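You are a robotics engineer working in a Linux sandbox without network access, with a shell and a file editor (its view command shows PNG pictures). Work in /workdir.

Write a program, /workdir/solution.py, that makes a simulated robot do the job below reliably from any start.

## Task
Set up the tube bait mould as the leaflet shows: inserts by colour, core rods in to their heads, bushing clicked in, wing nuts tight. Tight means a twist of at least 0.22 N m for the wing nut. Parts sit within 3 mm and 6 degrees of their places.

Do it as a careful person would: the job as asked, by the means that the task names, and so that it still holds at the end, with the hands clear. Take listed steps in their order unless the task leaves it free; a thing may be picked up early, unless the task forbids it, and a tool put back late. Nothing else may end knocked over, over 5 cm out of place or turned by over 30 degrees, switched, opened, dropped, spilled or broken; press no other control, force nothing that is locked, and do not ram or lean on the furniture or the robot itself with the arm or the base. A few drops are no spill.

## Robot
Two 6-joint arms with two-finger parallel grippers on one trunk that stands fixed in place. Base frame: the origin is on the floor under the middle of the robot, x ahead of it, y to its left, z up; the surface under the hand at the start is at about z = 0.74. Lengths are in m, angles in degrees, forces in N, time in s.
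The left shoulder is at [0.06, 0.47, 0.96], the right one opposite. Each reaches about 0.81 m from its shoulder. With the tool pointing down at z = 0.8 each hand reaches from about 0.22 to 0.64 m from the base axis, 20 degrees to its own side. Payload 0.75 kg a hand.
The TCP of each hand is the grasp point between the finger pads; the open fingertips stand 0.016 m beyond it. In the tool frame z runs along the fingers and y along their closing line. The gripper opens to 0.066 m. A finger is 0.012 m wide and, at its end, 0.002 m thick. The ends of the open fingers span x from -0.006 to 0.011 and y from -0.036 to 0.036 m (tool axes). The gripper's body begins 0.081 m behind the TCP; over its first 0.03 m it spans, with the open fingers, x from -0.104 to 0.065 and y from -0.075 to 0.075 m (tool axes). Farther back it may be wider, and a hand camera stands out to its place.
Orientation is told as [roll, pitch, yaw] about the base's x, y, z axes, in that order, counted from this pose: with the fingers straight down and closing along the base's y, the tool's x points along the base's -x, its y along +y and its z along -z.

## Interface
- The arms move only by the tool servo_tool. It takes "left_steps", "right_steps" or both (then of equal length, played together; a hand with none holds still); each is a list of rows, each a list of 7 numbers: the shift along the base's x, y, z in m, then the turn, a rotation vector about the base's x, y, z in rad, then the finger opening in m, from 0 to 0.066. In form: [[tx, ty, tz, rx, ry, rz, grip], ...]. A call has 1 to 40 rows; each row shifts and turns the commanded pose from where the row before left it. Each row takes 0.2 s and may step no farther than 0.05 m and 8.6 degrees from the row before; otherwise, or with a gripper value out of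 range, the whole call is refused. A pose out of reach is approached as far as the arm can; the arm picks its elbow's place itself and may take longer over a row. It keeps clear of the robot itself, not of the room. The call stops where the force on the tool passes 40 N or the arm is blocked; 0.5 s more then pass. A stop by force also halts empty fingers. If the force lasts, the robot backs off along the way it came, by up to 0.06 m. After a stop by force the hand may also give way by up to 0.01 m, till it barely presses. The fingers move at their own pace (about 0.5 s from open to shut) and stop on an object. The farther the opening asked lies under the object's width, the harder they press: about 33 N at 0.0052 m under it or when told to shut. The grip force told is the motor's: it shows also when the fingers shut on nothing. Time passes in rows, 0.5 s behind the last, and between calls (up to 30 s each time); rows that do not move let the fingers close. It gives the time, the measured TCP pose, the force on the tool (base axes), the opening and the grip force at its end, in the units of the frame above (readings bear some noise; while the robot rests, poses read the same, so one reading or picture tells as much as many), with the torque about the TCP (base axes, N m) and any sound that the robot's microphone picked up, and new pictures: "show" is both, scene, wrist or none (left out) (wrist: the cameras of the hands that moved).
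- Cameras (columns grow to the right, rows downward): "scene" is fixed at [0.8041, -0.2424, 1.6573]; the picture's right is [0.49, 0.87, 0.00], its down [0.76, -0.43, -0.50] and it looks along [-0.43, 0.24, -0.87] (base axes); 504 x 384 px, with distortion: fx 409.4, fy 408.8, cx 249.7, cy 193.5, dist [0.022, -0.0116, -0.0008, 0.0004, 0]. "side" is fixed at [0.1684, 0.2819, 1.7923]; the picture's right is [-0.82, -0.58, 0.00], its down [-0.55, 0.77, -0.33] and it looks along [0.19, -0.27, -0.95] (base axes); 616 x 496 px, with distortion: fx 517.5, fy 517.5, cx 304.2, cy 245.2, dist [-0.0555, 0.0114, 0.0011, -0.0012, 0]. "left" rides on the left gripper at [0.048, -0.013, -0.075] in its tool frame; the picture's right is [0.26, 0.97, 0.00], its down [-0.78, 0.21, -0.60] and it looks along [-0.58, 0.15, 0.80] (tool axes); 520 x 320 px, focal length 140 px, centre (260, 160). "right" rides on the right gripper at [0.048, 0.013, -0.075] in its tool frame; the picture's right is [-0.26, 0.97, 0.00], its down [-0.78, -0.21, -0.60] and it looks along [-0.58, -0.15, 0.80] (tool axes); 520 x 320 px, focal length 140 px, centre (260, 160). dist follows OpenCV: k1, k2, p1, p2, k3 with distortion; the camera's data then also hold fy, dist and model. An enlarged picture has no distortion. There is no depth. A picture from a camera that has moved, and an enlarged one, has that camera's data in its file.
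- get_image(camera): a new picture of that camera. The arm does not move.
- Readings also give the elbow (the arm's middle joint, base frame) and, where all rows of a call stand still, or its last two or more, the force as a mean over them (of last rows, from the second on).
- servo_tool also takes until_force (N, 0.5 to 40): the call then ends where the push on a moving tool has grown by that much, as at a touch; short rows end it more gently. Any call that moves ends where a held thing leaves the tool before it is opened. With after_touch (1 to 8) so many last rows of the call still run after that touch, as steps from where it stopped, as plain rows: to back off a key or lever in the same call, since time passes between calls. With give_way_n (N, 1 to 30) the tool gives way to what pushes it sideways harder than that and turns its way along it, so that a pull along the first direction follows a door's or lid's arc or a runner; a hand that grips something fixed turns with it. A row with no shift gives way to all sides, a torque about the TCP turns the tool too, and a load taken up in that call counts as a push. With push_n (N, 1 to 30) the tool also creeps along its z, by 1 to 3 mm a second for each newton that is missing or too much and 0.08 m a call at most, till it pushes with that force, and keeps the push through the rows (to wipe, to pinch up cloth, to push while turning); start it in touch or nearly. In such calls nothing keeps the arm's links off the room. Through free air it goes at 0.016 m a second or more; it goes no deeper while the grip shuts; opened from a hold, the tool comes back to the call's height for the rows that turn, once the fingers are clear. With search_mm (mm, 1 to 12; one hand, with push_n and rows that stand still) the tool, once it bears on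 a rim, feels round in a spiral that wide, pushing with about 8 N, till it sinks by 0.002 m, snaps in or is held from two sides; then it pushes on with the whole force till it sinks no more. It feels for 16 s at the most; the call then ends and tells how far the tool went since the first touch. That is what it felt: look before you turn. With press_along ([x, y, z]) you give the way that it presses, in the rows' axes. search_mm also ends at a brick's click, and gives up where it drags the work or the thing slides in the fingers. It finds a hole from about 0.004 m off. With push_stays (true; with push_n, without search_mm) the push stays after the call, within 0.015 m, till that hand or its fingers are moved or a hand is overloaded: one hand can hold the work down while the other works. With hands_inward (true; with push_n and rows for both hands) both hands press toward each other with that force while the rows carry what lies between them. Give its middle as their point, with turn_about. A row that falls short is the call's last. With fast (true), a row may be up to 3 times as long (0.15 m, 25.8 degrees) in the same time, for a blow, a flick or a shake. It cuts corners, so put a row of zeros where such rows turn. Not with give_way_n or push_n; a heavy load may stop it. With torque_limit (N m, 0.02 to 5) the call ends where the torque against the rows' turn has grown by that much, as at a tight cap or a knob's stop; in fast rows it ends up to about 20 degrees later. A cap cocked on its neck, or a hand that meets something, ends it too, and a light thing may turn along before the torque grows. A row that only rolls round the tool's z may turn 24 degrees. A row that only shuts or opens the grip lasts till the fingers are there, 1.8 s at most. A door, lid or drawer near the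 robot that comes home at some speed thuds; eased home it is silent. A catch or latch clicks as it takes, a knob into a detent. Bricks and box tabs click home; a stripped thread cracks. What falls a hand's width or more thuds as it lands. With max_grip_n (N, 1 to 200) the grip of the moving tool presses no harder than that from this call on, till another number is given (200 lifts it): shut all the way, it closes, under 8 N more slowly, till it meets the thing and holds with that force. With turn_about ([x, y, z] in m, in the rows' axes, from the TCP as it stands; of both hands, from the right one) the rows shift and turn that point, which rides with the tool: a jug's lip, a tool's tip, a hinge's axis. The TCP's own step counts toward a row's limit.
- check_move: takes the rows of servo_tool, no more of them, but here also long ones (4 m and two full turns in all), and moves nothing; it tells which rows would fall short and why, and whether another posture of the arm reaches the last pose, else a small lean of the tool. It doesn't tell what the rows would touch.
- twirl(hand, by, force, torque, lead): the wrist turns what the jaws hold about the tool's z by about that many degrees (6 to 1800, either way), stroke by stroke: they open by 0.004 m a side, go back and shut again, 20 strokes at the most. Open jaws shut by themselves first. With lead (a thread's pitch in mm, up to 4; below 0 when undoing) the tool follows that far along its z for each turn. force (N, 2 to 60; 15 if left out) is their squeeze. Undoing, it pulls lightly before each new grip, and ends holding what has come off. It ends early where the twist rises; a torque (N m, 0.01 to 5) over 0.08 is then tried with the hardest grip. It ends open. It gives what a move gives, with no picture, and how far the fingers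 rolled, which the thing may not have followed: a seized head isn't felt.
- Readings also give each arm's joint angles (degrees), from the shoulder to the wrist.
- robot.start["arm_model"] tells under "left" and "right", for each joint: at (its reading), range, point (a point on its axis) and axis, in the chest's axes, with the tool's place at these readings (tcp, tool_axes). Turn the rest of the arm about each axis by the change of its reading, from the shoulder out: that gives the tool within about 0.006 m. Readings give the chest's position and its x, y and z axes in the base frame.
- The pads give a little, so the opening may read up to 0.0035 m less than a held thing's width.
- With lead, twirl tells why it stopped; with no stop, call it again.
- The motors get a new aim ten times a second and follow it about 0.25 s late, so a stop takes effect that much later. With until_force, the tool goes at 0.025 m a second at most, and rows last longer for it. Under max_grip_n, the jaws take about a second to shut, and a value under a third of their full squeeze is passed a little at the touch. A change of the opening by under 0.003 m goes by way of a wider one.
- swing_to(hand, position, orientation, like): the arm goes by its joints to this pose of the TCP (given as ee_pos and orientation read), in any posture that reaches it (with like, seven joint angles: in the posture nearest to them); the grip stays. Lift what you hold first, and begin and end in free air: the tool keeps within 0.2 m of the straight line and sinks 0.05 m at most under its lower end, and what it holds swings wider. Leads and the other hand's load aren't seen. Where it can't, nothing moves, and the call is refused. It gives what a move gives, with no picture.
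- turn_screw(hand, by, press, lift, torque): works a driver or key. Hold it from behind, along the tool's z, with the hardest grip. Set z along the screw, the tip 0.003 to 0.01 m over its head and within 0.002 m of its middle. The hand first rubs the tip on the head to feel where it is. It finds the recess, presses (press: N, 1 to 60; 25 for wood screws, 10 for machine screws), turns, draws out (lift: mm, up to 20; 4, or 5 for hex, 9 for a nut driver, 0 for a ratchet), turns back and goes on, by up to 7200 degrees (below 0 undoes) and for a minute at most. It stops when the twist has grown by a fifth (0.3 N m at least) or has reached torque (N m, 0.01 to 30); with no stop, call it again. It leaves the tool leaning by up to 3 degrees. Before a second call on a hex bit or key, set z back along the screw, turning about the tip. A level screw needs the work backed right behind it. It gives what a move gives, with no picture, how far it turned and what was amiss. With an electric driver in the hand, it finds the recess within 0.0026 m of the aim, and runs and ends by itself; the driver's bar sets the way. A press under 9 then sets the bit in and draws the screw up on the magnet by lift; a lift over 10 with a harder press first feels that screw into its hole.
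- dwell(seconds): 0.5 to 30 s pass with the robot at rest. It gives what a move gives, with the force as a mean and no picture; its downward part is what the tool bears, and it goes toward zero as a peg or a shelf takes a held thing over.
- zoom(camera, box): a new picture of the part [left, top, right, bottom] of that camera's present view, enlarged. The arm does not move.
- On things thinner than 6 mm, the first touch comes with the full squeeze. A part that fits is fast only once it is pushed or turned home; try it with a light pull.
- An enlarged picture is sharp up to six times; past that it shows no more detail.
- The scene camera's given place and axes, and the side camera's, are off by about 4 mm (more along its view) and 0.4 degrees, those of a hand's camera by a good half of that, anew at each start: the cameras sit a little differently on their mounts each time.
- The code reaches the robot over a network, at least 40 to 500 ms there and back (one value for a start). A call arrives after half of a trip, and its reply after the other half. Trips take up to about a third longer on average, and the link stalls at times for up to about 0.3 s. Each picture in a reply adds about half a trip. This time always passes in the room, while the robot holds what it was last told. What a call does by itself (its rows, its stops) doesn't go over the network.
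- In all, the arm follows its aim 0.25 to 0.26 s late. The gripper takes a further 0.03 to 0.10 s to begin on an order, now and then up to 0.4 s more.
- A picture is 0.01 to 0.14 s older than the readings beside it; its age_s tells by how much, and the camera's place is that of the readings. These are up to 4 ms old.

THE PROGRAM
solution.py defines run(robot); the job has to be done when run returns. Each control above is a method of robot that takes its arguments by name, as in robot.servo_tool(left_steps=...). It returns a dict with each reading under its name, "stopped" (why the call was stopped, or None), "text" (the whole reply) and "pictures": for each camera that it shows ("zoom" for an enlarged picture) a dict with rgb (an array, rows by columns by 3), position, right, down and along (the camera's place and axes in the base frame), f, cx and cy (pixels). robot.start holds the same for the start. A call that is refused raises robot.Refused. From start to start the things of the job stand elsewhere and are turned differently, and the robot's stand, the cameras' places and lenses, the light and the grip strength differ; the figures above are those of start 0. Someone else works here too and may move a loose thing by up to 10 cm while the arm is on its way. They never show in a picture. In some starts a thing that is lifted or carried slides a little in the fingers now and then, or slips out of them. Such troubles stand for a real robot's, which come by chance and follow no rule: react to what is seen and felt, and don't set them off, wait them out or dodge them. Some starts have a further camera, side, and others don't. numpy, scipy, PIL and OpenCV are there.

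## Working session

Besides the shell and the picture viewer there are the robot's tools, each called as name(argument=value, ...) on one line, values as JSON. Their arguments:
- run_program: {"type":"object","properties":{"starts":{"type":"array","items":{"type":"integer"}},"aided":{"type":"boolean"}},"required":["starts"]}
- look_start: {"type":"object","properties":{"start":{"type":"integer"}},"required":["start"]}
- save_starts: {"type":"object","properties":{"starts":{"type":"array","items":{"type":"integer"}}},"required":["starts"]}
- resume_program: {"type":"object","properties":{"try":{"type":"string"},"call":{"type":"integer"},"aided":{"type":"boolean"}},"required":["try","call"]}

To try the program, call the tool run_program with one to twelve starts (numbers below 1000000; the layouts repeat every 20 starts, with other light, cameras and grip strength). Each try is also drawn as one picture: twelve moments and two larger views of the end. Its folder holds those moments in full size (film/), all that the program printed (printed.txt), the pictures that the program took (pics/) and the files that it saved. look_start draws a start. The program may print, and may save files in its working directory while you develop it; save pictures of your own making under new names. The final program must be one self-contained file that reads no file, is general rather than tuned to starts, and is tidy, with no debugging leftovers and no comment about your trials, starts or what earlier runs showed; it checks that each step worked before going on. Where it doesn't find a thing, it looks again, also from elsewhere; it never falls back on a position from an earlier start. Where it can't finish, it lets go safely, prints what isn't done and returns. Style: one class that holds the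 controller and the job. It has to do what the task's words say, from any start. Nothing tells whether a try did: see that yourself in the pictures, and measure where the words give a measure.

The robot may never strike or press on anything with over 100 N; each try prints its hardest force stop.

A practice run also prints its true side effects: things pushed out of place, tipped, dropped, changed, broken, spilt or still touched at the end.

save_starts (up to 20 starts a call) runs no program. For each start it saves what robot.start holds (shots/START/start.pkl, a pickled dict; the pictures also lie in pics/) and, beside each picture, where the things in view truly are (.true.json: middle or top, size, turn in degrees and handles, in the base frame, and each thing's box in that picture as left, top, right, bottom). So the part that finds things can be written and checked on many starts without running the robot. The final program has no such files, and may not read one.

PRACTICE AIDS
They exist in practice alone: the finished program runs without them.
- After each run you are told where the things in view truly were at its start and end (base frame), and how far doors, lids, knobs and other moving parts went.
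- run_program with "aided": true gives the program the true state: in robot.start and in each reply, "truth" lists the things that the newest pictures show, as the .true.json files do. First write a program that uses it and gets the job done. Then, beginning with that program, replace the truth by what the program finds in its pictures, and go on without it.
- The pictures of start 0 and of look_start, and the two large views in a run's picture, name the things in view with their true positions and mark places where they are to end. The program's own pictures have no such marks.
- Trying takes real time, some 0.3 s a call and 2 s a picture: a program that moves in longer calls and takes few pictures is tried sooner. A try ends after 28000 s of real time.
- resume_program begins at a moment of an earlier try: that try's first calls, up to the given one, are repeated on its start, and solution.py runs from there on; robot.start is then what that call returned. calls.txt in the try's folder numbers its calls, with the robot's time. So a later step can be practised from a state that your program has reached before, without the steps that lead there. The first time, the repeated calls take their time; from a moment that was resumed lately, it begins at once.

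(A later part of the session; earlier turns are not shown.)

run_program(starts=[1,4,6,17])

```text
start 1: the program ran to its end; ended at 1434 s after 605 calls; force stops 0; side effects: none; picture: runs/029_start1/film.png
truly, at the start (base frame, m): guide pin middle [0.537, -0.005, 0.766], turned -32.0 degrees; guide pin middle [0.312, 0.342, 0.766], turned -63.0 degrees; red skirt insert middle [0.379, -0.276, 0.759], turned -136.0 degrees; core rod middle [0.476, -0.19, 0.765], turned -90.0 degrees; gold skirt insert middle [0.394, -0.371, 0.759], turned -54.0 degrees; core rod middle [0.476, -0.228, 0.765], turned -90.0 degrees; green skirt insert middle [0.276, -0.179, 0.759], turned -46.0 degrees; core rod middle [0.476, -0.266, 0.765], turned -90.0 degrees; blue skirt insert middle [0.31, -0.307, 0.759], turned 110.0 degrees; core rod middle [0.476, -0.304, 0.765], turned -90.0 degrees; purple skirt insert middle [0.354, -0.225, 0.759], turned 144.0 degrees; core rod middle [0.476, -0.342, 0.765], turned -90.0 degrees; tube mould lid middle [0.485, 0.29, 0.784], turned -90.0 degrees; clamp washer middle [0.36, 0.225, 0.761], turned -90.0 degrees; clamp washer middle [0.36, 0.275, 0.761], turned -90.0 degrees; sprue bushing middle [0.425, -0.132, 0.762], turned -101.0 degrees
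truly, at the end (base frame, m): guide pin middle [0.4, -0.085, 0.778], turned 28.0 degrees; guide pin middle [0.47, 0.085, 0.778], turned 56.0 degrees; red skirt insert middle [0.408, 0.056, 0.775], turned -90.0 degrees; core rod middle [0.476, -0.19, 0.765], turned -90.0 degrees; gold skirt insert middle [0.394, -0.371, 0.759], turned -54.0 degrees; core rod middle [0.476, -0.228, 0.765], turned -90.0 degrees; green skirt insert middle [0.276, -0.179, 0.759], turned -46.0 degrees; core rod middle [0.476, -0.266, 0.765], turned -90.0 degrees; blue skirt insert middle [0.31, -0.307, 0.759], turned 110.0 degrees; core rod middle [0.476, -0.304, 0.765], turned -90.0 degrees; purple skirt insert middle [0.277, -0.254, 0.759], turned 144.0 degrees; core rod middle [0.476, -0.342, 0.765], turned -90.0 degrees; tube mould lid middle [0.485, 0.29, 0.784], turned -90.0 degrees; clamp washer middle [0.36, 0.225, 0.761], turned -90.0 degrees; clamp washer middle [0.36, 0.275, 0.761], turned -90.0 degrees; sprue bushing middle [0.425, -0.132, 0.762], turned -101.0 degrees
Trying again: no way to take the insert.
Trying again: no way to take the insert.
Trying again: no way to take the insert.
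Trying again: no way to take the insert.
Trying again: no way to take the insert.
Trying again: no way to take the insert.
Trying again: no way to take the insert.
Trying again: no way to take the insert.
Trying again: no way to take the insert.
Trying again: no way to take the insert.
Trying again: no way to take the insert.
Trying again: no way to take the insert.
Trying again: no way to take the insert.
Trying again: no way to take the insert.
Trying again: no way to take the insert.
Trying again: no way to take the insert.
Trying again: no way to take the insert.
Trying again: no way to take the insert.
Trying again: no way to take the insert.
Trying again: no way to take the insert.
Trying again: no way to take the insert.
Trying again: no way to take the insert.
Trying again: no way to take the insert.
Trying again: no way to take the insert.
Trying again: no way to take the insert.
Trying again: no way to take the insert.
Trying again: no way to take the insert.
Trying again: no way to take the insert.
Trying again: no way to take the insert.
Trying again: no way to take the insert.
Trying again: no way to take the insert.
Trying again: no way to take the insert.
Trying again: the right arm stopped: out of reach.
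Trying again: no way to take the insert.
Giving up: too much went wrong.
Not done: insert, insert, insert, insert, insert, core rod, core rod, core rod, core rod, core rod, lid, bushing, washer, washer, wing nut, wing nut.

start 4: the program ran to its end; ended at 747 s after 412 calls; force stops 0; side effects: none; picture: runs/029_start4/film.png
truly, at the start (base frame, m): guide pin middle [0.6, 0.143, 0.766], turned 63.0 degrees; guide pin middle [0.64, 0.296, 0.746], turned 91.0 degrees; red skirt insert middle [0.415, -0.23, 0.759], turned -90.0 degrees; core rod middle [0.525, -0.14, 0.765], turned -90.0 degrees; gold skirt insert middle [0.396, -0.282, 0.759], turned 87.0 degrees; core rod middle [0.525, -0.178, 0.765], turned -90.0 degrees; green skirt insert middle [0.349, -0.131, 0.759], turned 19.0 degrees; core rod middle [0.525, -0.216, 0.765], turned -90.0 degrees; blue skirt insert middle [0.321, -0.253, 0.759], turned 30.0 degrees; core rod middle [0.525, -0.254, 0.765], turned -90.0 degrees; purple skirt insert middle [0.301, -0.163, 0.759], turned 153.0 degrees; core rod middle [0.525, -0.292, 0.765], turned -90.0 degrees; tube mould lid middle [0.535, 0.34, 0.784], turned -90.0 degrees; clamp washer middle [0.41, 0.275, 0.761], turned -90.0 degrees; clamp washer middle [0.41, 0.325, 0.761], turned -90.0 degrees; sprue bushing middle [0.378, -0.036, 0.762], turned -87.0 degrees
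truly, at the end (base frame, m): guide pin middle [0.45, -0.035, 0.778], turned 53.0 degrees; guide pin middle [0.64, 0.296, 0.746], turned 91.0 degrees; red skirt insert middle [0.415, -0.23, 0.759], turned -90.0 degrees; core rod middle [0.526, -0.14, 0.765], turned -90.0 degrees; gold skirt insert middle [0.396, -0.282, 0.759], turned 87.0 degrees; core rod middle [0.526, -0.178, 0.765], turned -90.0 degrees; green skirt insert middle [0.349, -0.131, 0.759], turned 19.0 degrees; core rod middle [0.526, -0.216, 0.765], turned -90.0 degrees; blue skirt insert middle [0.321, -0.253, 0.759], turned 30.0 degrees; core rod middle [0.526, -0.254, 0.765], turned -90.0 degrees; purple skirt insert middle [0.301, -0.163, 0.759], turned 153.0 degrees; core rod middle [0.526, -0.292, 0.765], turned -90.0 degrees; tube mould lid middle [0.535, 0.34, 0.784], turned -90.0 degrees; clamp washer middle [0.41, 0.275, 0.761], turned -90.0 degrees; clamp washer middle [0.41, 0.325, 0.761], turned -90.0 degrees; sprue bushing middle [0.378, -0.036, 0.762], turned -87.0 degrees
Trying again: no way to take the guide pin.
Trying again: no way to take the guide pin.
Trying again: no way to take the guide pin.
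Trying again: no way to take the guide pin.
Trying again: no way to take the guide pin.
Trying again: no way to take the guide pin.
Trying again: no way to take the guide pin.
Trying again: no way to take the guide pin.
Trying again: no way to take the guide pin.
Trying again: no way to take the guide pin.
Trying again: no way to take the guide pin.
Trying again: no way to take the guide pin.
Trying again: no way to take the guide pin.
Trying again: no way to take the guide pin.
Trying again: no way to take the guide pin.
Trying again: no way to take the guide pin.
Trying again: no way to take the guide pin.
Trying again: no way to take the guide pin.
Trying again: no way to take the guide pin.
Trying again: no way to take the guide pin.
Trying again: no way to take the guide pin.
Trying again: no way to take the guide pin.
Trying again: no way to take the guide pin.
Trying again: no way to take the guide pin.
Trying again: the left arm stopped: out of reach.
Trying again: no way to take the guide pin.
Trying again: no way to take the guide pin.
Trying again: the left arm stopped: out of reach.
Trying again: the left arm stopped: out of reach.
Trying again: the left arm stopped: out of reach.
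Trying again: the left arm stopped: out of reach.
Trying again: the left arm stopped: out of reach.
Trying again: the left arm stopped: out of reach.
Trying again: the left arm stopped: out of reach.
Trying again: the left arm stopped: out of reach.
Trying again: the left arm stopped: out of reach.
Giving up: too much went wrong.
Not done: guide pin, insert, insert, insert, insert, insert, core rod, core rod, core rod, core rod, core rod, lid, bushing, washer, washer, wing nut, wing nut.

start 6: the program ran to its end; ended at 1645 s after 789 calls; force stops 0; side effects: none; picture: runs/029_start6/film.png
truly, at the start (base frame, m): guide pin middle [0.348, 0.151, 0.766], turned 38.0 degrees; guide pin middle [0.654, -0.034, 0.766], turned 123.0 degrees; red skirt insert middle [0.465, -0.28, 0.759], turned -90.0 degrees; core rod middle [0.575, -0.19, 0.765], turned -90.0 degrees; gold skirt insert middle [0.445, -0.424, 0.75], turned 77.0 degrees; core rod middle [0.575, -0.228, 0.765], turned -90.0 degrees; green skirt insert middle [0.347, -0.208, 0.759], turned -34.0 degrees; core rod middle [0.575, -0.266, 0.765], turned -90.0 degrees; blue skirt insert middle [0.396, -0.343, 0.759], turned 148.0 degrees; core rod middle [0.575, -0.304, 0.765], turned -90.0 degrees; purple skirt insert middle [0.394, -0.254, 0.759], turned 12.0 degrees; core rod middle [0.575, -0.342, 0.765], turned -90.0 degrees; tube mould lid middle [0.585, 0.29, 0.784], turned -90.0 degrees; clamp washer middle [0.46, 0.225, 0.761], turned -90.0 degrees; clamp washer middle [0.46, 0.275, 0.761], turned -90.0 degrees; sprue bushing middle [0.503, -0.161, 0.762], turned -71.0 degrees
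truly, at the end (base frame, m): guide pin middle [0.57, 0.085, 0.778], turned 115.0 degrees; guide pin middle [0.5, -0.085, 0.778], turned 169.0 degrees; red skirt insert middle [0.508, 0.056, 0.775], turned 90.0 degrees; core rod middle [0.576, -0.19, 0.765], turned -90.0 degrees; gold skirt insert middle [0.508, 0.028, 0.775], turned -90.0 degrees; core rod middle [0.576, -0.228, 0.765], turned -90.0 degrees; green skirt insert middle [0.508, 0.0, 0.775], turned 90.0 degrees; core rod middle [0.576, -0.266, 0.765], turned -90.0 degrees; blue skirt insert middle [0.396, -0.343, 0.759], turned 148.0 degrees; core rod middle [0.576, -0.304, 0.765], turned -90.0 degrees; purple skirt insert middle [0.394, -0.254, 0.759], turned 12.0 degrees; core rod middle [0.576, -0.342, 0.765], turned -90.0 degrees; tube mould lid middle [0.585, 0.29, 0.784], turned -90.0 degrees; clamp washer middle [0.46, 0.225, 0.761], turned -90.0 degrees; clamp washer middle [0.46, 0.275, 0.761], turned -90.0 degrees; sprue bushing middle [0.432, -0.222, 0.762], turned -67.0 degrees
Trying again: no way to take the insert.
Trying again: no way to take the insert.
Trying again: no way to take the insert.
Trying again: no way to take the insert.
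Trying again: no way to take the insert.
Trying again: no way to take the insert.
Trying again: the right arm stopped: out of reach.
Trying again: no way to take the insert.
Trying again: no way to take the insert.
Trying again: no way to take the insert.
Trying again: no way to take the insert.
Trying again: no way to take the insert.
Trying again: no way to take the insert.
Trying again: no way to take the insert.
Trying again: no way to take the insert.
Trying again: no way to take the insert.
Trying again: no way to take the insert.
Trying again: no way to take the insert.
Trying again: no way to take the insert.
Trying again: no way to take the insert.
Trying again: no way to take the insert.
Trying again: no way to take the insert.
Trying again: no way to take the insert.
Trying again: no way to take the insert.
Trying again: no way to take the insert.
Trying again: no way to take the insert.
Trying again: no way to take the insert.
Trying again: no way to take the insert.
Trying again: no way to take the insert.
Trying again: no way to take the insert.
Trying again: no way to take the insert.
Trying again: the right arm stopped: out of reach.
Trying again: the right arm stopped: out of reach.
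Trying again: the right arm stopped: out of reach.
Giving up: too much went wrong.
Not done: insert, insert, insert, core rod, core rod, core rod, core rod, core rod, lid, bushing, washer, washer, wing nut, wing nut.

start 17: the program ran to its end; ended at 1428 s after 630 calls; force stops 0; side effects: none; picture: runs/029_start17/film.png
truly, at the start (base frame, m): guide pin middle [0.549, -0.043, 0.766], turned -130.0 degrees; guide pin middle [0.543, -0.115, 0.766], turned 62.0 degrees; red skirt insert middle [0.375, -0.266, 0.759], turned 163.0 degrees; core rod middle [0.475, -0.19, 0.765], turned -90.0 degrees; gold skirt insert middle [0.368, -0.41, 0.754], turned 15.0 degrees; core rod middle [0.475, -0.228, 0.765], turned -90.0 degrees; green skirt insert middle [0.403, -0.218, 0.759], turned 46.0 degrees; core rod middle [0.475, -0.266, 0.765], turned -90.0 degrees; blue skirt insert middle [0.269, -0.32, 0.759], turned 167.0 degrees; core rod middle [0.475, -0.304, 0.765], turned -90.0 degrees; purple skirt insert middle [0.305, -0.239, 0.759], turned -148.0 degrees; core rod middle [0.475, -0.342, 0.765], turned -90.0 degrees; tube mould lid middle [0.485, 0.29, 0.784], turned -90.0 degrees; clamp washer middle [0.36, 0.225, 0.761], turned -90.0 degrees; clamp washer middle [0.36, 0.275, 0.761], turned -90.0 degrees; sprue bushing middle [0.437, -0.137, 0.762], turned 55.0 degrees
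truly, at the end (base frame, m): guide pin middle [0.47, 0.085, 0.778], turned -11.0 degrees; guide pin middle [0.4, -0.085, 0.778], turned 60.0 degrees; red skirt insert middle [0.408, 0.056, 0.775], turned 90.0 degrees; core rod middle [0.476, -0.19, 0.765], turned -90.0 degrees; gold skirt insert middle [0.368, -0.41, 0.754], turned 14.0 degrees; core rod middle [0.476, -0.228, 0.765], turned -90.0 degrees; green skirt insert middle [0.383, -0.148, 0.759], turned 45.0 degrees; core rod middle [0.476, -0.266, 0.765], turned -90.0 degrees; blue skirt insert middle [0.269, -0.32, 0.759], turned 167.0 degrees; core rod middle [0.476, -0.304, 0.765], turned -90.0 degrees; purple skirt insert middle [0.305, -0.239, 0.759], turned -148.0 degrees; core rod middle [0.476, -0.342, 0.765], turned -90.0 degrees; tube mould lid middle [0.485, 0.29, 0.784], turned -90.0 degrees; clamp washer middle [0.36, 0.225, 0.761], turned -90.0 degrees; clamp washer middle [0.36, 0.275, 0.761], turned -90.0 degrees; sprue bushing middle [0.437, -0.137, 0.762], turned 55.0 degrees
Trying again: the mould is not seen where it was.
Trying again: the mould is not seen where it was.
Trying again: no way to take the insert.
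Trying again: no way to take the insert.
Trying again: no way to take the insert.
Trying again: no way to take the insert.
Trying again: no way to take the insert.
Trying again: no way to take the insert.
Trying again: no way to take the insert.
Trying again: no way to take the insert.
Trying again: no way to take the insert.
Trying again: no way to take the insert.
Trying again: no way to take the insert.
Trying again: no way to take the insert.
Trying again: the left arm stopped: out of reach.
Trying again: no way to take the insert.
Trying again: no way to take the insert.
Trying again: no way to take the insert.
Trying again: no way to take the insert.
Trying again: no way to take the insert.
Trying again: no way to take the insert.
Trying again: no way to take the insert.
Trying again: no way to take the insert.
Trying again: no way to take the insert.
Trying again: no way to take the insert.
Trying again: the left arm stopped: out of reach.
Trying again: no way to take the insert.
Trying again: the left arm stopped: out of reach.
Trying again: the left arm stopped: out of reach.
Trying again: no way to take the insert.
Trying again: the left arm stopped: out of reach.
Trying again: the left arm stopped: out of reach.
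Trying again: the left arm stopped: out of reach.
Trying again: no way to take the insert.
Giving up: too much went wrong.
Not done: insert, insert, insert, insert, insert, core rod, core rod, core rod, core rod, core rod, lid, bushing, washer, washer, wing nut, wing nut.
```

```bash
cd /workdir; for d in runs/029*; do echo $d; grep -c . $d/log.txt; grep -e PRINT -e DONE -e END -e Error $d/log.txt | cut -c1-110 | tr '\n' ';' | cut -c1-1500; echo; done
```

```text
runs/029_start1
244
[505] DONE 0 pin;[538] DONE 1 pin;[569] PRINT Trying again: no way to take the insert.;[570] PRINT Trying again: no way to take the insert.;[571] PRINT Trying again: no way to take the insert.;[572] PRINT Trying again: no way to take the insert.;[573] PRINT Trying again: no way to take the insert.;[574] PRINT Trying again: no way to take the insert.;[575] PRINT Trying again: no way to take the insert.;[576] PRINT Trying again: no way to take the insert.;[577] PRINT Trying again: no way to take the insert.;[578] PRINT Trying again: no way to take the insert.;[579] PRINT Trying again: no way to take the insert.;[580] PRINT Trying again: no way to take the insert.;[581] PRINT Trying again: no way to take the insert.;[582] PRINT Trying again: no way to take the insert.;[583] PRINT Trying again: no way to take the insert.;[584] PRINT Trying again: no way to take the insert.;[585] PRINT Trying again: no way to take the insert.;[586] PRINT Trying again: no way to take the insert.;[587] PRINT Trying again: no way to take the insert.;[588] PRINT Trying again: no way to take the insert.;[589] PRINT Trying again: no way to take the insert.;[590] PRINT Trying again: no way to take the insert.;[591] PRINT Trying again: no way to take the insert.;[592] PRINT Trying again: no way to take the insert.;[593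] PRINT Trying again: no way to take the insert.;[594] PRINT Trying again: no way to take the insert.;[595] PRINT Trying again: no way to take the insert.;[596] PRINT Trying again: no way to

runs/029_start17
260
[450] DONE 0 pin;[461] PRINT Trying again: the mould is not seen where it was.;[466] PRINT Trying again: the mould is not seen where it was.;[544] DONE 1 pin;[596] PRINT Trying again: no way to take the insert.;[597] PRINT Trying again: no way to take the insert.;[598] PRINT Trying again: no way to take the insert.;[599] PRINT Trying again: no way to take the insert.;[600] PRINT Trying again: no way to take the insert.;[601] PRINT Trying again: no way to take the insert.;[602] PRINT Trying again: no way to take the insert.;[603] PRINT Trying again: no way to take the insert.;[604] PRINT Trying again: no way to take the insert.;[605] PRINT Trying again: no way to take the insert.;[606] PRINT Trying again: no way to take the insert.;[607] PRINT Trying again: no way to take the insert.;[608] PRINT Trying again: the left arm stopped: out of reach.;[609] PRINT Trying again: no way to take the insert.;[610] PRINT Trying again: no way to take the insert.;[611] PRINT Trying again: no way to take the insert.;[612] PRINT Trying again: no way to take the insert.;[613] PRINT Trying again: no way to take the insert.;[614] PRINT Trying again: no way to take the insert.;[615] PRINT Trying again: no way to take the insert.;[616] PRINT Trying again: no way to take the insert.;[617] PRINT Trying again: no way to take the insert.;[618] PRINT Trying again: no way to take the insert.;[619] PRINT Trying again: the left arm stopped: out of reach.;[620] PRINT Trying again: no way to take the insert.

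runs/029_start4
206
[374] DONE 0 pin;[374] PRINT Trying again: no way to take the guide pin.;[375] PRINT Trying again: no way to take the guide pin.;[376] PRINT Trying again: no way to take the guide pin.;[377] PRINT Trying again: no way to take the guide pin.;[378] PRINT Trying again: no way to take the guide pin.;[379] PRINT Trying again: no way to take the guide pin.;[380] PRINT Trying again: no way to take the guide pin.;[381] PRINT Trying again: no way to take the guide pin.;[382] PRINT Trying again: no way to take the guide pin.;[383] PRINT Trying again: no way to take the guide pin.;[384] PRINT Trying again: no way to take the guide pin.;[385] PRINT Trying again: no way to take the guide pin.;[386] PRINT Trying again: no way to take the guide pin.;[387] PRINT Trying again: no way to take the guide pin.;[388] PRINT Trying again: no way to take the guide pin.;[389] PRINT Trying again: no way to take the guide pin.;[390] PRINT Trying again: no way to take the guide pin.;[391] PRINT Trying again: no way to take the guide pin.;[392] PRINT Trying again: no way to take the guide pin.;[393] PRINT Trying again: no way to take the guide pin.;[394] PRINT Trying again: no way to take the guide pin.;[395] PRINT Trying again: no way to take the guide pin.;[396] PRINT Trying again: no way to take the guide pin.;[397] PRINT Trying again: no way to take the guide pin.;[398] PRINT Trying again: the left arm stopped: out of reach.;[399] PRINT Trying again: no way to take the guide pin.;[400] PRINT Trying ag

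runs/029_start6
286
[565] DONE 0 pin;[597] DONE 1 pin;[650] DONE 2 insert;[723] DONE 3 insert;[753] PRINT Trying again: no way to take the insert.;[754] PRINT Trying again: no way to take the insert.;[755] PRINT Trying again: no way to take the insert.;[756] PRINT Trying again: no way to take the insert.;[757] PRINT Trying again: no way to take the insert.;[758] PRINT Trying again: no way to take the insert.;[759] PRINT Trying again: the right arm stopped: out of reach.;[760] PRINT Trying again: no way to take the insert.;[761] PRINT Trying again: no way to take the insert.;[762] PRINT Trying again: no way to take the insert.;[763] PRINT Trying again: no way to take the insert.;[764] PRINT Trying again: no way to take the insert.;[765] PRINT Trying again: no way to take the insert.;[766] PRINT Trying again: no way to take the insert.;[767] PRINT Trying again: no way to take the insert.;[768] PRINT Trying again: no way to take the insert.;[769] PRINT Trying again: no way to take the insert.;[770] PRINT Trying again: no way to take the insert.;[771] PRINT Trying again: no way to take the insert.;[772] PRINT Trying again: no way to take the insert.;[773] PRINT Trying again: no way to take the insert.;[774] PRINT Trying again: no way to take the insert.;[775] PRINT Trying again: no way to take the insert.;[776] PRINT Trying again: no way to take the insert.;[777] PRINT Trying again: no way to take the insert.;[778] PRINT Trying again: no way to take the insert.;[779] PRINT Trying again: no way to ta
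```

```bash
cd /workdir; for d in runs/029*; do echo $d; grep -e CHECKP -e END $d/log.txt; ls $d/pics | grep -c png; done; grep -v -e PRINT -e RECOVER runs/029_start6/log.txt | cut -c1-170 | head -100
```

```text
runs/029_start1
[469] CHECKPOINT 1118.2 cpu 322 00:26:16
[505] CHECKPOINT 1177.3 cpu 331 00:28:02
[538] CHECKPOINT 1235.4 cpu 343 00:29:50
[605] END 1433.4 cpu 414 00:35:00
334
runs/029_start17
[419] CHECKPOINT 903.8 cpu 265 00:21:41
[450] CHECKPOINT 955.4 cpu 272 00:22:52
[544] CHECKPOINT 1182.4 cpu 302 00:28:49
[630] END 1427.5 cpu 374 00:35:26
338
runs/029_start4
[342] CHECKPOINT 567.9 cpu 208 00:13:23
[374] CHECKPOINT 623.9 cpu 217 00:15:52
[412] END 746.9 cpu 276 00:19:45
251
runs/029_start6
[533] CHECKPOINT 1093.5 cpu 332 00:26:33
[565] CHECKPOINT 1146.2 cpu 343 00:28:09
[597] CHECKPOINT 1199.5 cpu 354 00:29:48
[650] CHECKPOINT 1307.7 cpu 370 00:32:43
[723] CHECKPOINT 1458.5 cpu 389 00:36:39
[789] END 1645.1 cpu 453 00:41:32
410
[0] scan ['mould'] [450.   0.   0.] 1
[13]    mould left 23.2 0.82 579 [527.6  -2.6 776.9] 1.03
[16]    mould left 5.5 0.79 525 [528.2  -6.8 776.9] 0.22
[23] calibrated left True [ 0.7 -0.2 -0.3 -5.   0.   0.8] [529.9  -9.4 777.3]
[26]    mould right 21.3 0.80 576 [532.8  -5.  777.4] -0.13
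[29]    mould right 3.2 0.78 494 [533.4  -3.9 777.5] -0.09
[36] calibrated right True [-0.4 -0.2 -0.1  0.5  1.5 -1.7] [533.1  -3.2 777.7]
[36] scan ['lid', 'rod', 'nut', 'insert', 'bushing', 'pin', 'washer'] [ 450. -500.    0.] 1
[250] find lid None
[250] scan ['lid'] [533.1  -3.2 777.7] 1
[250] scan ['lid'] [533.1  -3.2 777.7] 1
[254] examine lid True 0.86>0.83>0.83 n1 [585.3 285.4 786.4] moved [ 0.1  0.1 -1.3] z [-0. -0.  1.] tint [-0.06 -0.03]
[254] find rod None
[254] scan ['rod'] [533.1  -3.2 777.7] 1
[254] scan ['rod'] [533.1  -3.2 777.7] 1
[259] examine rod True 0.82>0.63>0.69 n17 [ 572.  -307.9  765.5] moved [ 2.9 -0.   8.5] z [ 1.   -0.01  0.01] tint [-0.01  0.01]
[259] find rod None
[259] scan ['rod'] [533.1  -3.2 777.7] 1
[259] scan ['rod'] [533.1  -3.2 777.7] 1
[263] examine rod True 0.82>0.73>0.73 n9 [ 572.9 -232.2  765.8] moved [0.9 2.  5. ] z [ 1.    0.   -0.01] tint [-0.01  0.  ]
[263] find rod None
[263] scan ['rod'] [533.1  -3.2 777.7] 1
[263] scan ['rod'] [533.1  -3.2 777.7] 1
[267] examine rod True 0.81>0.58>0.72 n9 [ 572.4 -193.9  766. ] moved [0.1 1.3 5.3] z [ 1.   -0.01  0.01] tint [-0.02  0.01]
[267] find rod None
[267] scan ['rod'] [533.1  -3.2 777.7] 1
[267] scan ['rod'] [533.1  -3.2 777.7] 1
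[271] examine rod True 0.80>0.59>0.74 n9 [ 572.6 -269.9  766. ] moved [0.6 3.5 5.8] z [1. 0. 0.] tint [-0.01  0.01]
[271] find rod None
[271] scan ['rod'] [533.1  -3.2 777.7] 1
[271] scan ['rod'] [533.1  -3.2 777.7] 1
[275] examine rod True 0.69>0.32>0.76 n9 [ 572.  -307.7  766.5] moved [ 15.9  12.3 -13.4] z [ 1. -0.  0.] tint [-0.01  0.01]
[280] examine rod False 0.68>0.41>0.47 n17 [580.7 391.  752.2] moved [0. 0. 0.] z [ 1.    0.02 -0.05] tint [-0.11  0.02]
[284] examine rod False 0.65>0.37>0.44 n17 [634.4 398.8 745.4] moved [0. 0. 0.] z [ 1.   -0.06 -0.05] tint [0.15 0.09]
[289] examine rod True 0.63>0.42>0.79 n9 [ 572.6 -231.8  765.6] moved [15.7  7.4  9.9] z [ 1.   -0.01  0.01] tint [-0.    0.01]
[294] examine rod False 0.62>0.44>0.51 n17 [634.5 398.6 743.7] moved [0. 0. 0.] z [ 1.   -0.05  0.  ] tint [0.15 0.09]
[299] examine rod True 0.62>0.47>0.76 n9 [ 571.9 -346.   765.9] moved [ 24.1 -22.4 -11.3] z [ 1.   -0.01  0.02] tint [-0.    0.01]
[299] find nut None
[299] scan ['nut'] [533.1  -3.2 777.7] 1
[299] scan ['nut'] [533.1  -3.2 777.7] 1
[304] examine nut True 0.82>0.72>0.72 n9 [461.6 331.5 771.5] moved [ 0.4 -1.7  1.7] z [-0.01 -0.01  1.  ] tint [0.42 0.5 ]
[304] find nut None
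[304] scan ['nut'] [533.1  -3.2 777.7] 1
[304] scan ['nut'] [533.1  -3.2 777.7] 1
[308] examine nut True 0.77>0.48>0.76 n9 [615.1 140.6 770.4] moved [1.3 1.2 7.7] z [0.01 0.   1.  ] tint [0.28 0.36]
[308] find insert None
[308] scan ['insert'] [533.1  -3.2 777.7] 1
[308] scan ['insert'] [533.1  -3.2 777.7] 1
[313] examine insert True 0.78>0.73>0.73 n9 [ 461.9 -282.8  759.1] moved [0.5 0.9 0.2] z [ 0.   -0.01  1.  ] tint [0.79 0.02]
[313] find insert None
[313] scan ['insert'] [533.1  -3.2 777.7] 1
[313] scan ['insert'] [533.1  -3.2 777.7] 1
[317] examine insert False 0.64>0.26>0.53 n17 [ 607.5 -218.6  727. ] moved [0. 0. 0.] z [0.03 0.02 1.  ] tint [0.12 0.18]
[321] examine insert False 0.61>0.07>0.33 n17 [ 503.9 -160.8  754.3] moved [0. 0. 0.] z [-0.99 -0.12 -0.  ] tint [0.32 0.42]
[326] examine insert False 0.60>0.23>0.37 n17 [462.5 342.8 749.1] moved [0. 0. 0.] z [0.   0.01 1.  ] tint [0.34 0.43]
[331] examine insert False 0.59>0.05>0.32 n17 [ 500.5 -161.4  753.6] moved [0. 0. 0.] z [ 0. -0. -1.] tint [0.35 0.46]
[454] examine insert True 0.79>0.71>0.71 n17 [ 441.1 -426.3  749.8] moved [ 1.3  0.6 -1.8] z [-0.21 -0.98 -0.05] tint [0.5  0.57]
[454] find insert None
[454] scan ['insert'] [533.1  -3.2 777.7] 1
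[454] scan ['insert'] [533.1  -3.2 777.7] 1
[458] examine insert True 0.84>0.67>0.67 n17 [ 344.2 -210.3  759.3] moved [0.7 0.5 0.6] z [-0.01  0.02  1.  ] tint [-0.32  0.33]
[458] find insert None
[458] scan ['insert'] [533.1  -3.2 777.7] 1
[458] scan ['insert'] [533.1  -3.2 777.7] 1
[462] examine insert True 0.82>0.76>0.76 n9 [ 392.4 -345.8  759.3] moved [0.2 0.4 1.4] z [-0.01 -0.    1.  ] tint [-0.53 -0.41]
[462] find insert None
[462] scan ['insert'] [533.1  -3.2 777.7] 1
[462] scan ['insert'] [533.1  -3.2 777.7] 1
[466] examine insert True 0.68>0.45>0.66 n17 [ 390.9 -257.   759.3] moved [1.9 3.7 8. ] z [-0.01 -0.01  1.  ] tint [ 0.02 -0.48]
[466] find bushing None
[466] scan ['bushing'] [533.1  -3.2 777.7] 1
[466] scan ['bushing'] [533.1  -3.2 777.7] 1
[470] examine bushing False 0.85>0.06>0.26 n17 [ 500.1 -164.6  761.7] moved [0. 0. 0.] z [ 0. -0.  1.] tint [0.32 0.44]
[475] examine bushing False 0.83>0.22>0.28 n17 [600.5 523.4 761.9] moved [0. 0. 0.] z [-0.01 -0.    1.  ] tint [-0.  0.]
[480] examine bushing False 0.81>0.06>0.36 n17 [ 500.  -164.7  770.7] moved [0. 0. 0.] z [-0.01  0.01 -1.  ] tint [0.31 0.43]
[485] examine bushing False 0.73>0.25>0.30 n17 [598.3 524.7 763. ] moved [0. 0. 0.] z [ 0. -0. -1.] tint [-0. -0.]
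[490] examine bushing False 0.58>0.27>0.37 n17 [ 541.2 -194.7  745.3] moved [0. 0. 0.] z [-0.01 -0.    1.  ] tint [-0.06 -0.05]
[495] examine bushing False 0.55>0.26>0.34 n17 [463.9 337.  749.6] moved [0. 0. 0.] z [-0.01 -0.02  1.  ] tint [0.35 0.42]
[500] examine bushing False 0.55>0.21>0.38 n17 [ 541.4 -194.7  750. ] moved [0. 0. 0.] z [ 0.01  0.   -1.  ] tint [-0.07 -0.04]
[512] examine bushing True 0.79>0.67>0.67 n17 [ 429.  -224.9  762.8] moved [0.7 1.4 1.7] z [-0.01  0.    1.  ] tint [0.29 0.37]
[512] find pin None
[512] scan ['pin'] [533.1  -3.2 777.7] 1
[512] scan ['pin'] [533.1  -3.2 777.7] 1
[517] examine pin False 0.78>0.20>0.38 n17 [349.7 303.8 748.9] moved [0. 0. 0.] z [ 0.02 -0.01  1.  ] tint [-0.01  0.  ]
[521] examine pin True 0.78>0.72>0.72 n17 [347.6 149.  766. ] moved [1.3 0.3 0.7] z [ 0.01 -0.01  1.  ] tint [-0.05  0.02]
[521] find pin None
[521] scan ['pin'] [533.1  -3.2 777.7] 1
[521] scan ['pin'] [533.1  -3.2 777.7] 1
[525] examine pin True 0.78>0.72>0.72 n17 [652.1 -39.2 766.7] moved [-0.4 -2.2  2.4] z [-0.01  0.01  1.  ] tint [-0.09  0.02]
[525] find washer None
[525] scan ['washer'] [533.1  -3.2 777.7] 1
[525] scan ['washer'] [533.1  -3.2 777.7] 1
[529] examine washer True 0.81>0.31>0.75 n2 [460.5 271.8 762.9] moved [ 0.9 -3.8  4.1] z [ 0.02 -0.02  1.  ] tint [-0.1  -0.08]
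[529] find washer None
[529] scan ['washer'] [533.1  -3.2 777.7] 1
[529] scan ['washer'] [533.1  -3.2 777.7] 1
[533] examine washer True 0.81>0.50>0.71 n10 [460.6 222.2 763.3] moved [ 1.1 -2.3  4.5] z [-0.02 -0.02  1.  ] tint [-0.1  -0.08]
[533] mat [[330.0, -401.9], [668.3, -405.2], [676.2, 394.0], [337.9, 397.3]] 2583
[533] CHECKPOINT 1093.5 cpu 332 00:26:33
[533]    misfit [154.1  49.5 -12. ]mm [-0.49 -0.47  0.  ]deg
```

```bash
cd /workdir; sed -n '/ mat \[\[/,$p' runs/029_start6/log.txt | awk '!(/no way/||/RECOVER/) || n++<2' | cut -c1-190 | head -120
```

```text
[533] mat [[330.0, -401.9], [668.3, -405.2], [676.2, 394.0], [337.9, 397.3]] 2583
[533] CHECKPOINT 1093.5 cpu 332 00:26:33
[533]    misfit [154.1  49.5 -12. ]mm [-0.49 -0.47  0.  ]deg
[533] PICK pin right [652.1 -39.2 766.7] cam 50 yaw 46 tilt -1
[537]    match 0.79 [-0.1  1.2  0. ]mm [ 0.32  0.53 -0.02]deg
[544]    load [0.78, 0.78, 0.78, 0.77] [-1.4  0.2 -0.1]mm [ 0.08 -0.12 -0.09]deg w 10.5
[544] SEAT right cam 50 yaw 90 tilt 0
[547]    load [0.74, 0.74, 0.72, 0.66] [ 0.2  0.  -0.2]mm [ 0.1  -0.08 -0.12]deg w 10.5
[551]    load [0.76, 0.77, 0.75, 0.7] [ 0.   0.  -0.1]mm [ 0.12 -0.06 -0.15]deg w 10.5
[557]    sink [-0.3, -0.1, 10.7] (3, -0.3, -0.1, 6.6) (3, -0.2, 0.3, 1.8) (3, -0.2, 0.3, -2.1)
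[565] examine pin True 0.72>0.67>0.67 n17 [497.3 -88.2 778.4] moved [ 0.1 -0.3 -4. ] z [0.02 0.02 1.  ] tint [-0.04 -0.03]
[565]    misfit [-0.1  0.  -0.1]mm [-1.35  1.04  0.  ]deg
[565] DONE 0 pin
[565] CHECKPOINT 1146.2 cpu 343 00:28:09
[565]    misfit [-220.9   66.6  -12.5]mm [0.68 0.31 0.  ]deg
[565] PICK pin left [347.6 149.  766. ] cam 20 yaw -120 tilt -1
[569]    match 0.73 [ 0.1 -0.   0.6]mm [-0.21 -0.37 -0.02]deg
[574]    load [0.77, 0.72, 0.73, 0.77] [ 0.  -0.5 -0.4]mm [ 1.48  0.42 -0.55]deg w 10.4
[574] SEAT left cam 20 yaw -46 tilt 2
[577]    load [0.81, 0.8, 0.81, 0.78] [0.4 0.1 0.4]mm [ 0.  -0.2 -0. ]deg w 10.4
[582]    load [0.81, 0.81, 0.81, 0.68] [-0.   0.1  0.5]mm [-0.09  0.13  0.04]deg w 10.4
[586]    settle left [-1.3  0.5 -0.6] calls 4
[589]    sink [1.3, -0.5, 11.6] (3, -0.5, 0.2, 6.5) (3, -0.3, -0.0, 2.5) (3, -0.0, -0.6, 0.3)
[597] examine pin True 0.72>0.72>0.72 n17 [568.7  80.5 778.1] moved [-0.2  0.4 -6.3] z [0.01 0.01 1.  ] tint [-0.07 -0.04]
[597]    misfit [-0.2 -0.  -0. ]mm [-0.63  0.58  0.  ]deg
[597] DONE 1 pin
[597] CHECKPOINT 1199.5 cpu 354 00:29:48
[597]    misfit [ -43.  -334.9  -15.9]mm [0.43 0.19 0.28]deg
[597] PICK insert right [ 461.9 -282.8  759.1] cam -0 yaw -0 tilt 0
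[601]    match 0.70 [-0.1 -1.   0.3]mm [-0.06 -0.51  0.05]deg
[606]    load [0.61, 0.61, 0.61, 0.51] [-0.6  0.3  0.6]mm [-0.36 -0.57  0.08]deg w 19.1
[606] LAY right [376.  -50.  758.8] cam -1 yaw 90 tilt -0
[609]    load [0.67, 0.68, 0.67, 0.55] [ 0.1  0.1 -0.7]mm [-0.68  0.04  0.12]deg w 19.1
[617] examine insert True 0.73>0.77>0.77 n9 [378.  -48.9 759.2] moved [ 1.  -0.1 -0.3] z [-0. -0.  1.] tint [0.73 0.02]
[617]    misfit [-128.2 -101.4  -15.8]mm [  0.29   0.03 -89.82]deg
[617] PICK insert left [378.  -48.9 759.2] cam -20 yaw 90 tilt -0
[621]    match 0.79 [-0.4  0.3 -0.6]mm [ 0.37 -0.35  0.32]deg
[629]    load [0.66, 0.69, 0.67, 0.59] [-0.3 -0.1  0.1]mm [ 0.3  -0.29 -0.3 ]deg w 18.8
[629] SEAT left cam -20 yaw 179 tilt 0
[633]    load [0.63, 0.63, 0.63, 0.59] [ 0.3  0.  -0.3]mm [ 0.12  0.02 -0.06]deg w 18.8
[634]    settle left [ 0.6 -0.6  2.6] calls 1
[636]    load [0.64, 0.63, 0.62, 0.5] [ 0.  0. -0.]mm [ 0.1  -0.02  0.2 ]deg w 18.8
[640]    settle left [ 0.3 -0.4  2.3] calls 4
[642]    sink [-0.3, 0.4, 5.4] (3, 0.4, -0.5, 2.7) (3, 0.4, -0.2, -0.3)
[650] examine insert True 0.77>0.64>0.74 n9 [506.1  52.4 775.3] moved [-0.6  0.5 -4.6] z [-0.01 -0.02  1.  ] tint [ 0.62 -0.02]
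[650]    misfit [-0.2  0.2  0.2]mm [ 1.16 -0.31  0.65]deg
[650] DONE 2 insert
[650] CHECKPOINT 1307.7 cpu 370 00:32:43
[650]    misfit [ -63.1 -451.   -25.4]mm [92.44 -8.99 -9.41]deg
[650] PICK insert right [ 441.1 -426.3  749.8] cam 53 yaw 77 tilt 1
[654]    match 0.77 [ 0.1 -1.5 -0.1]mm [-1.05 -0.68 -0.12]deg
[659]    load [0.64, 0.8, 0.68, 0.67] [-6.6  0.5 11.3]mm [ -0.26 -66.57  -0.7 ]deg w 25.3
[659] LAY right [ 376.1 -102.1  761. ] cam -17 yaw 119 tilt -0
[662]    load [0.72, 0.74, 0.74, 0.63] [-0.3  0.1  0.4]mm [0.08 0.19 0.04]deg w 25.3
[671] examine insert True 0.71>0.51>0.79 n9 [373.3 -99.1 759.1] moved [-2.2  4.2  0.6] z [-0.   -0.01  1.  ] tint [0.42 0.5 ]
[671]    misfit [-132.3 -124.   -15.9]mm [ 0.24 -0.26 29.62]deg
[671] PICK insert right [373.3 -99.1 759.1] cam 0 yaw 29 tilt 0
[674]    match 0.75 [-0.3 -0.4  1. ]mm [-0.14 -0.1   0.08]deg
[679]    load [0.64, 0.63, 0.64, 0.52] [-0.7  0.4  0.3]mm [ 0.35 -0.47  0.51]deg w 18.7
[679] LAY right [376.  -50.  758.9] cam -0 yaw 76 tilt 0
[682]    load [0.64, 0.64, 0.64, 0.64] [-0.  -0.  -0.2]mm [-0.96 -0.27 -0.36]deg w 18.7
[691] examine insert True 0.79>0.83>0.83 n1 [377.5 -49.1 759.1] moved [ 0.7 -0.  -0.5] z [ 0. -0.  1.] tint [0.45 0.54]
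[691]    misfit [-128.4  -74.   -15.9]mm [ 0.26  0.   75.74]deg
[691] PICK insert left [377.5 -49.1 759.1] cam -30 yaw 76 tilt 0
[695]    match 0.67 [-0.7  0.4 -0.9]mm [ 0.01 -1.01  0.26]deg
[700]    load [0.67, 0.68, 0.68, 0.66] [-0.7  0.1  0.3]mm [-0.1  -0.26  0.66]deg w 19.1
[700] SEAT left cam -30 yaw -179 tilt 0
[704]    load [0.6, 0.61, 0.62, 0.59] [ 0.2 -0.  -0.7]mm [-0.01  0.06 -0.7 ]deg w 19.1
[708]    load [0.61, 0.64, 0.63, 0.6] [-0.   0.  -0.1]mm [-0.24 -0.28 -0.07]deg w 19.1
[712]    settle left [0.7 0.  0.9] calls 4
[715]    sink [-0.7, -0.0, 6.8] (3, 1.5, -1.6, 6.0) (25, -0.2, -0.2, 2.0) (25, -0.3, 0.1, -3.2)
[723] examine insert True 0.83>0.82>0.82 n1 [506.1  24.  775.2] moved [ 0.1 -0.4 -1.7] z [ 0.01 -0.01  1.  ] tint [0.34 0.4 ]
[723]    misfit [-0.3 -0.3  0.2]mm [ 0.52  0.38 -0.29]deg
[723] DONE 3 insert
[723] CHECKPOINT 1458.5 cpu 389 00:36:39
[723]    misfit [-161.2 -207.3  -15.7]mm [-1.17 -0.27 56.28]deg
[723] PICK insert right [ 344.2 -210.3  759.3] cam -30 yaw 55 tilt -1
[727]    match 0.58 [-0.3 -0.7  0.1]mm [ 0.31 -0.87 -0.19]deg
[732]    load [0.57, 0.64, 0.6, 0.6] [-1.4  0.7  3.6]mm [-1.1  -0.8  -0.23]deg w 18.9
[732] SEAT right cam -31 yaw 179 tilt -1
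[735]    load [0.62, 0.59, 0.59, 0.6] [ 0.9 -0.8 -1.9]mm [-0.58  0.19  0.14]deg w 18.9
[738]    load [0.61, 0.6, 0.61, 0.6] [-0.2 -0.3  0.3]mm [-0.97 -0.26  1.06]deg w 18.9
[740]    settle left [0.1 0.3 0.9] calls 2
[745]    sink [-0.1, -0.3, 6.8] (3, 0.0, 0.7, 3.7) (3, 0.1, 2.2, 3.3) (25, 1.7, 1.4, 3.2) (25, 1.7, 1.4, 3.4) (25, -0.3, -0.3, 0.1)
[753] examine insert True 0.67>0.52>0.64 n17 [506.6  12.5 765. ] moved [  0.8  16.5 -15.2] z [-0.08  0.14 -0.99] tint [-0.21  0.21]
[753]    misfit [  0.3  16.3 -10.3]mm [-171.64   -5.13    6.98]deg
[753] PRINT Trying again: no way to take the insert.
[753] RECOVER
[754]    misfit [  0.3  16.3 -10.3]mm [-171.64   -5.13    6.98]deg
[755]    misfit [  0.3  16.3 -10.3]mm [-171.64   -5.13    6.98]deg
[756]    misfit [  0.3  16.3 -10.3]mm [-171.64   -5.13    6.98]deg
[757]    misfit [  0.3  16.3 -10.3]mm [-171.64   -5.13    6.98]deg
[758]    misfit [  0.3  16.3 -10.3]mm [-171.64   -5.13    6.98]deg
[759]     servo_tool stopped: None | right hand out of reach, approached as far as the arm can: row 1 (row 1: the arm is stretched; short by 0.005 m and 0.0 degrees)
[759] PRINT Trying again: the right arm stopped: out of reach.
[760]    misfit [  0.3  16.3 -10.3]mm [-171.64   -5.13    6.98]deg
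[761]    misfit [  0.3  16.3 -10.3]mm [-171.64   -5.13    6.98]deg
[762]    misfit [  0.3  16.3 -10.3]mm [-171.64   -5.13    6.98]deg
[763]    misfit [  0.3  16.3 -10.3]mm [-171.64   -5.13    6.98]deg
[764]    misfit [  0.3  16.3 -10.3]mm [-171.64   -5.13    6.98]deg
[765]    misfit [  0.3  16.3 -10.3]mm [-171.64   -5.13    6.98]deg
[766]    misfit [  0.3  16.3 -10.3]mm [-171.64   -5.13    6.98]deg
[767]    misfit [  0.3  16.3 -10.3]mm [-171.64   -5.13    6.98]deg
[768]    misfit [  0.3  16.3 -10.3]mm [-171.64   -5.13    6.98]deg
[769]    misfit [  0.3  16.3 -10.3]mm [-171.64   -5.13    6.98]deg
[770]    misfit [  0.3  16.3 -10.3]mm [-171.64   -5.13    6.98]deg
[771]    misfit [  0.3  16.3 -10.3]mm [-171.64   -5.13    6.98]deg
[772]    misfit [  0.3  16.3 -10.3]mm [-171.64   -5.13    6.98]deg
[773]    misfit [  0.3  16.3 -10.3]mm [-171.64   -5.13    6.98]deg
[774]    misfit [  0.3  16.3 -10.3]mm [-171.64   -5.13    6.98]deg
[775]    misfit [  0.3  16.3 -10.3]mm [-171.64   -5.13    6.98]deg
[776]    misfit [  0.3  16.3 -10.3]mm [-171.64   -5.13    6.98]deg
[777]    misfit [  0.3  16.3 -10.3]mm [-171.64   -5.13    6.98]deg
[778]    misfit [  0.3  16.3 -10.3]mm [-171.64   -5.13    6.98]deg
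[779]    misfit [  0.3  16.3 -10.3]mm [-171.64   -5.13    6.98]deg
[780]    misfit [  0.3  16.3 -10.3]mm [-171.64   -5.13    6.98]deg
[781]    misfit [  0.3  16.3 -10.3]mm [-171.64   -5.13    6.98]deg
[782]    misfit [  0.3  16.3 -10.3]mm [-171.64   -5.13    6.98]deg
[783]    misfit [  0.3  16.3 -10.3]mm [-171.64   -5.13    6.98]deg
[784]     servo_tool stopped: None | right hand out of reach, approached as far as the arm can: row 3 (row 3: joint 5 at its end (1 is at the shoulder); short by 0.004 m and 0.0 degrees)
```

```bash
cd /workdir; ls runs/029_start6/o | tr '\n' ' '; cd runs/029_start6/o; python ../../../v/m.py /workdir/v/a.png 4 1.3 0753_ex_insert.jpg 0650_ex_insert.jpg 0723_ex_insert.jpg 0458_ex_insert.jpg 0732_load_insert.jpg 0735_load_insert.jpg 0659_load_insert.jpg 0633_load_insert.jpg; cat /workdir/v/m.py
```

```text
0254_ex_lid.jpg 0259_ex_rod.jpg 0263_ex_rod.jpg 0267_ex_rod.jpg 0271_ex_rod.jpg 0275_ex_rod.jpg 0280_ex_rod.jpg 0284_ex_rod.jpg 0289_ex_rod.jpg 0294_ex_rod.jpg 0299_ex_rod.jpg 0304_ex_nut.jpg 0308_ex_nut.jpg 0313_ex_insert.jpg 0317_ex_insert.jpg 0321_ex_insert.jpg 0326_ex_insert.jpg 0331_ex_insert.jpg 0454_ex_insert.jpg 0458_ex_insert.jpg 0462_ex_insert.jpg 0466_ex_insert.jpg 0470_ex_bushing.jpg 0475_ex_bushing.jpg 0480_ex_bushing.jpg 0485_ex_bushing.jpg 0490_ex_bushing.jpg 0495_ex_bushing.jpg 0500_ex_bushing.jpg 0512_ex_bushing.jpg 0517_ex_pin.jpg 0521_ex_pin.jpg 0525_ex_pin.jpg 0529_ex_washer.jpg 0533_ex_washer.jpg 0544_load_pin.jpg 0547_load_pin.jpg 0551_load_pin.jpg 0565_ex_pin.jpg 0574_load_pin.jpg 0577_load_pin.jpg 0582_load_pin.jpg 0597_ex_pin.jpg 0606_load_insert.jpg 0609_load_insert.jpg 0617_ex_insert.jpg 0629_load_insert.jpg 0633_load_insert.jpg 0636_load_insert.jpg 0650_ex_insert.jpg 0659_load_insert.jpg 0662_load_insert.jpg 0671_ex_insert.jpg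 0679_load_insert.jpg 0682_load_insert.jpg 0691_ex_insert.jpg 0700_load_insert.jpg 0704_load_insert.jpg 0708_load_insert.jpg 0723_ex_insert.jpg 0732_load_insert.jpg 0735_load_insert.jpg 0738_load_insert.jpg 0753_ex_insert.jpg #!/usr/bin/env python3
"""montage: m.py out.png cols scale files..."""
import sys
from PIL import Image, ImageDraw
out,cols,sc=sys.argv[1],int(sys.argv[2]),float(sys.argv[3])
ims=[Image.open(f).convert('RGB') for f in sys.argv[4:]]
w=int(max(i.width for i in ims)*sc);h=int(max(i.height for i in ims)*sc)
W=Image.new('RGB',(w*cols,h*((len(ims)+cols-1)//cols)))
for k,(i,f) in enumerate(zip(ims,sys.argv[4:])):
    i=i.resize((int(i.width*sc),int(i.height*sc)),Image.LANCZOS)
    ImageDraw.Draw(i).text((3,3),f.split('/')[-1][:-4],fill=(255,255,0))
    W.paste(i,((k%cols)*w,(k//cols)*h))
W.save(out)
```

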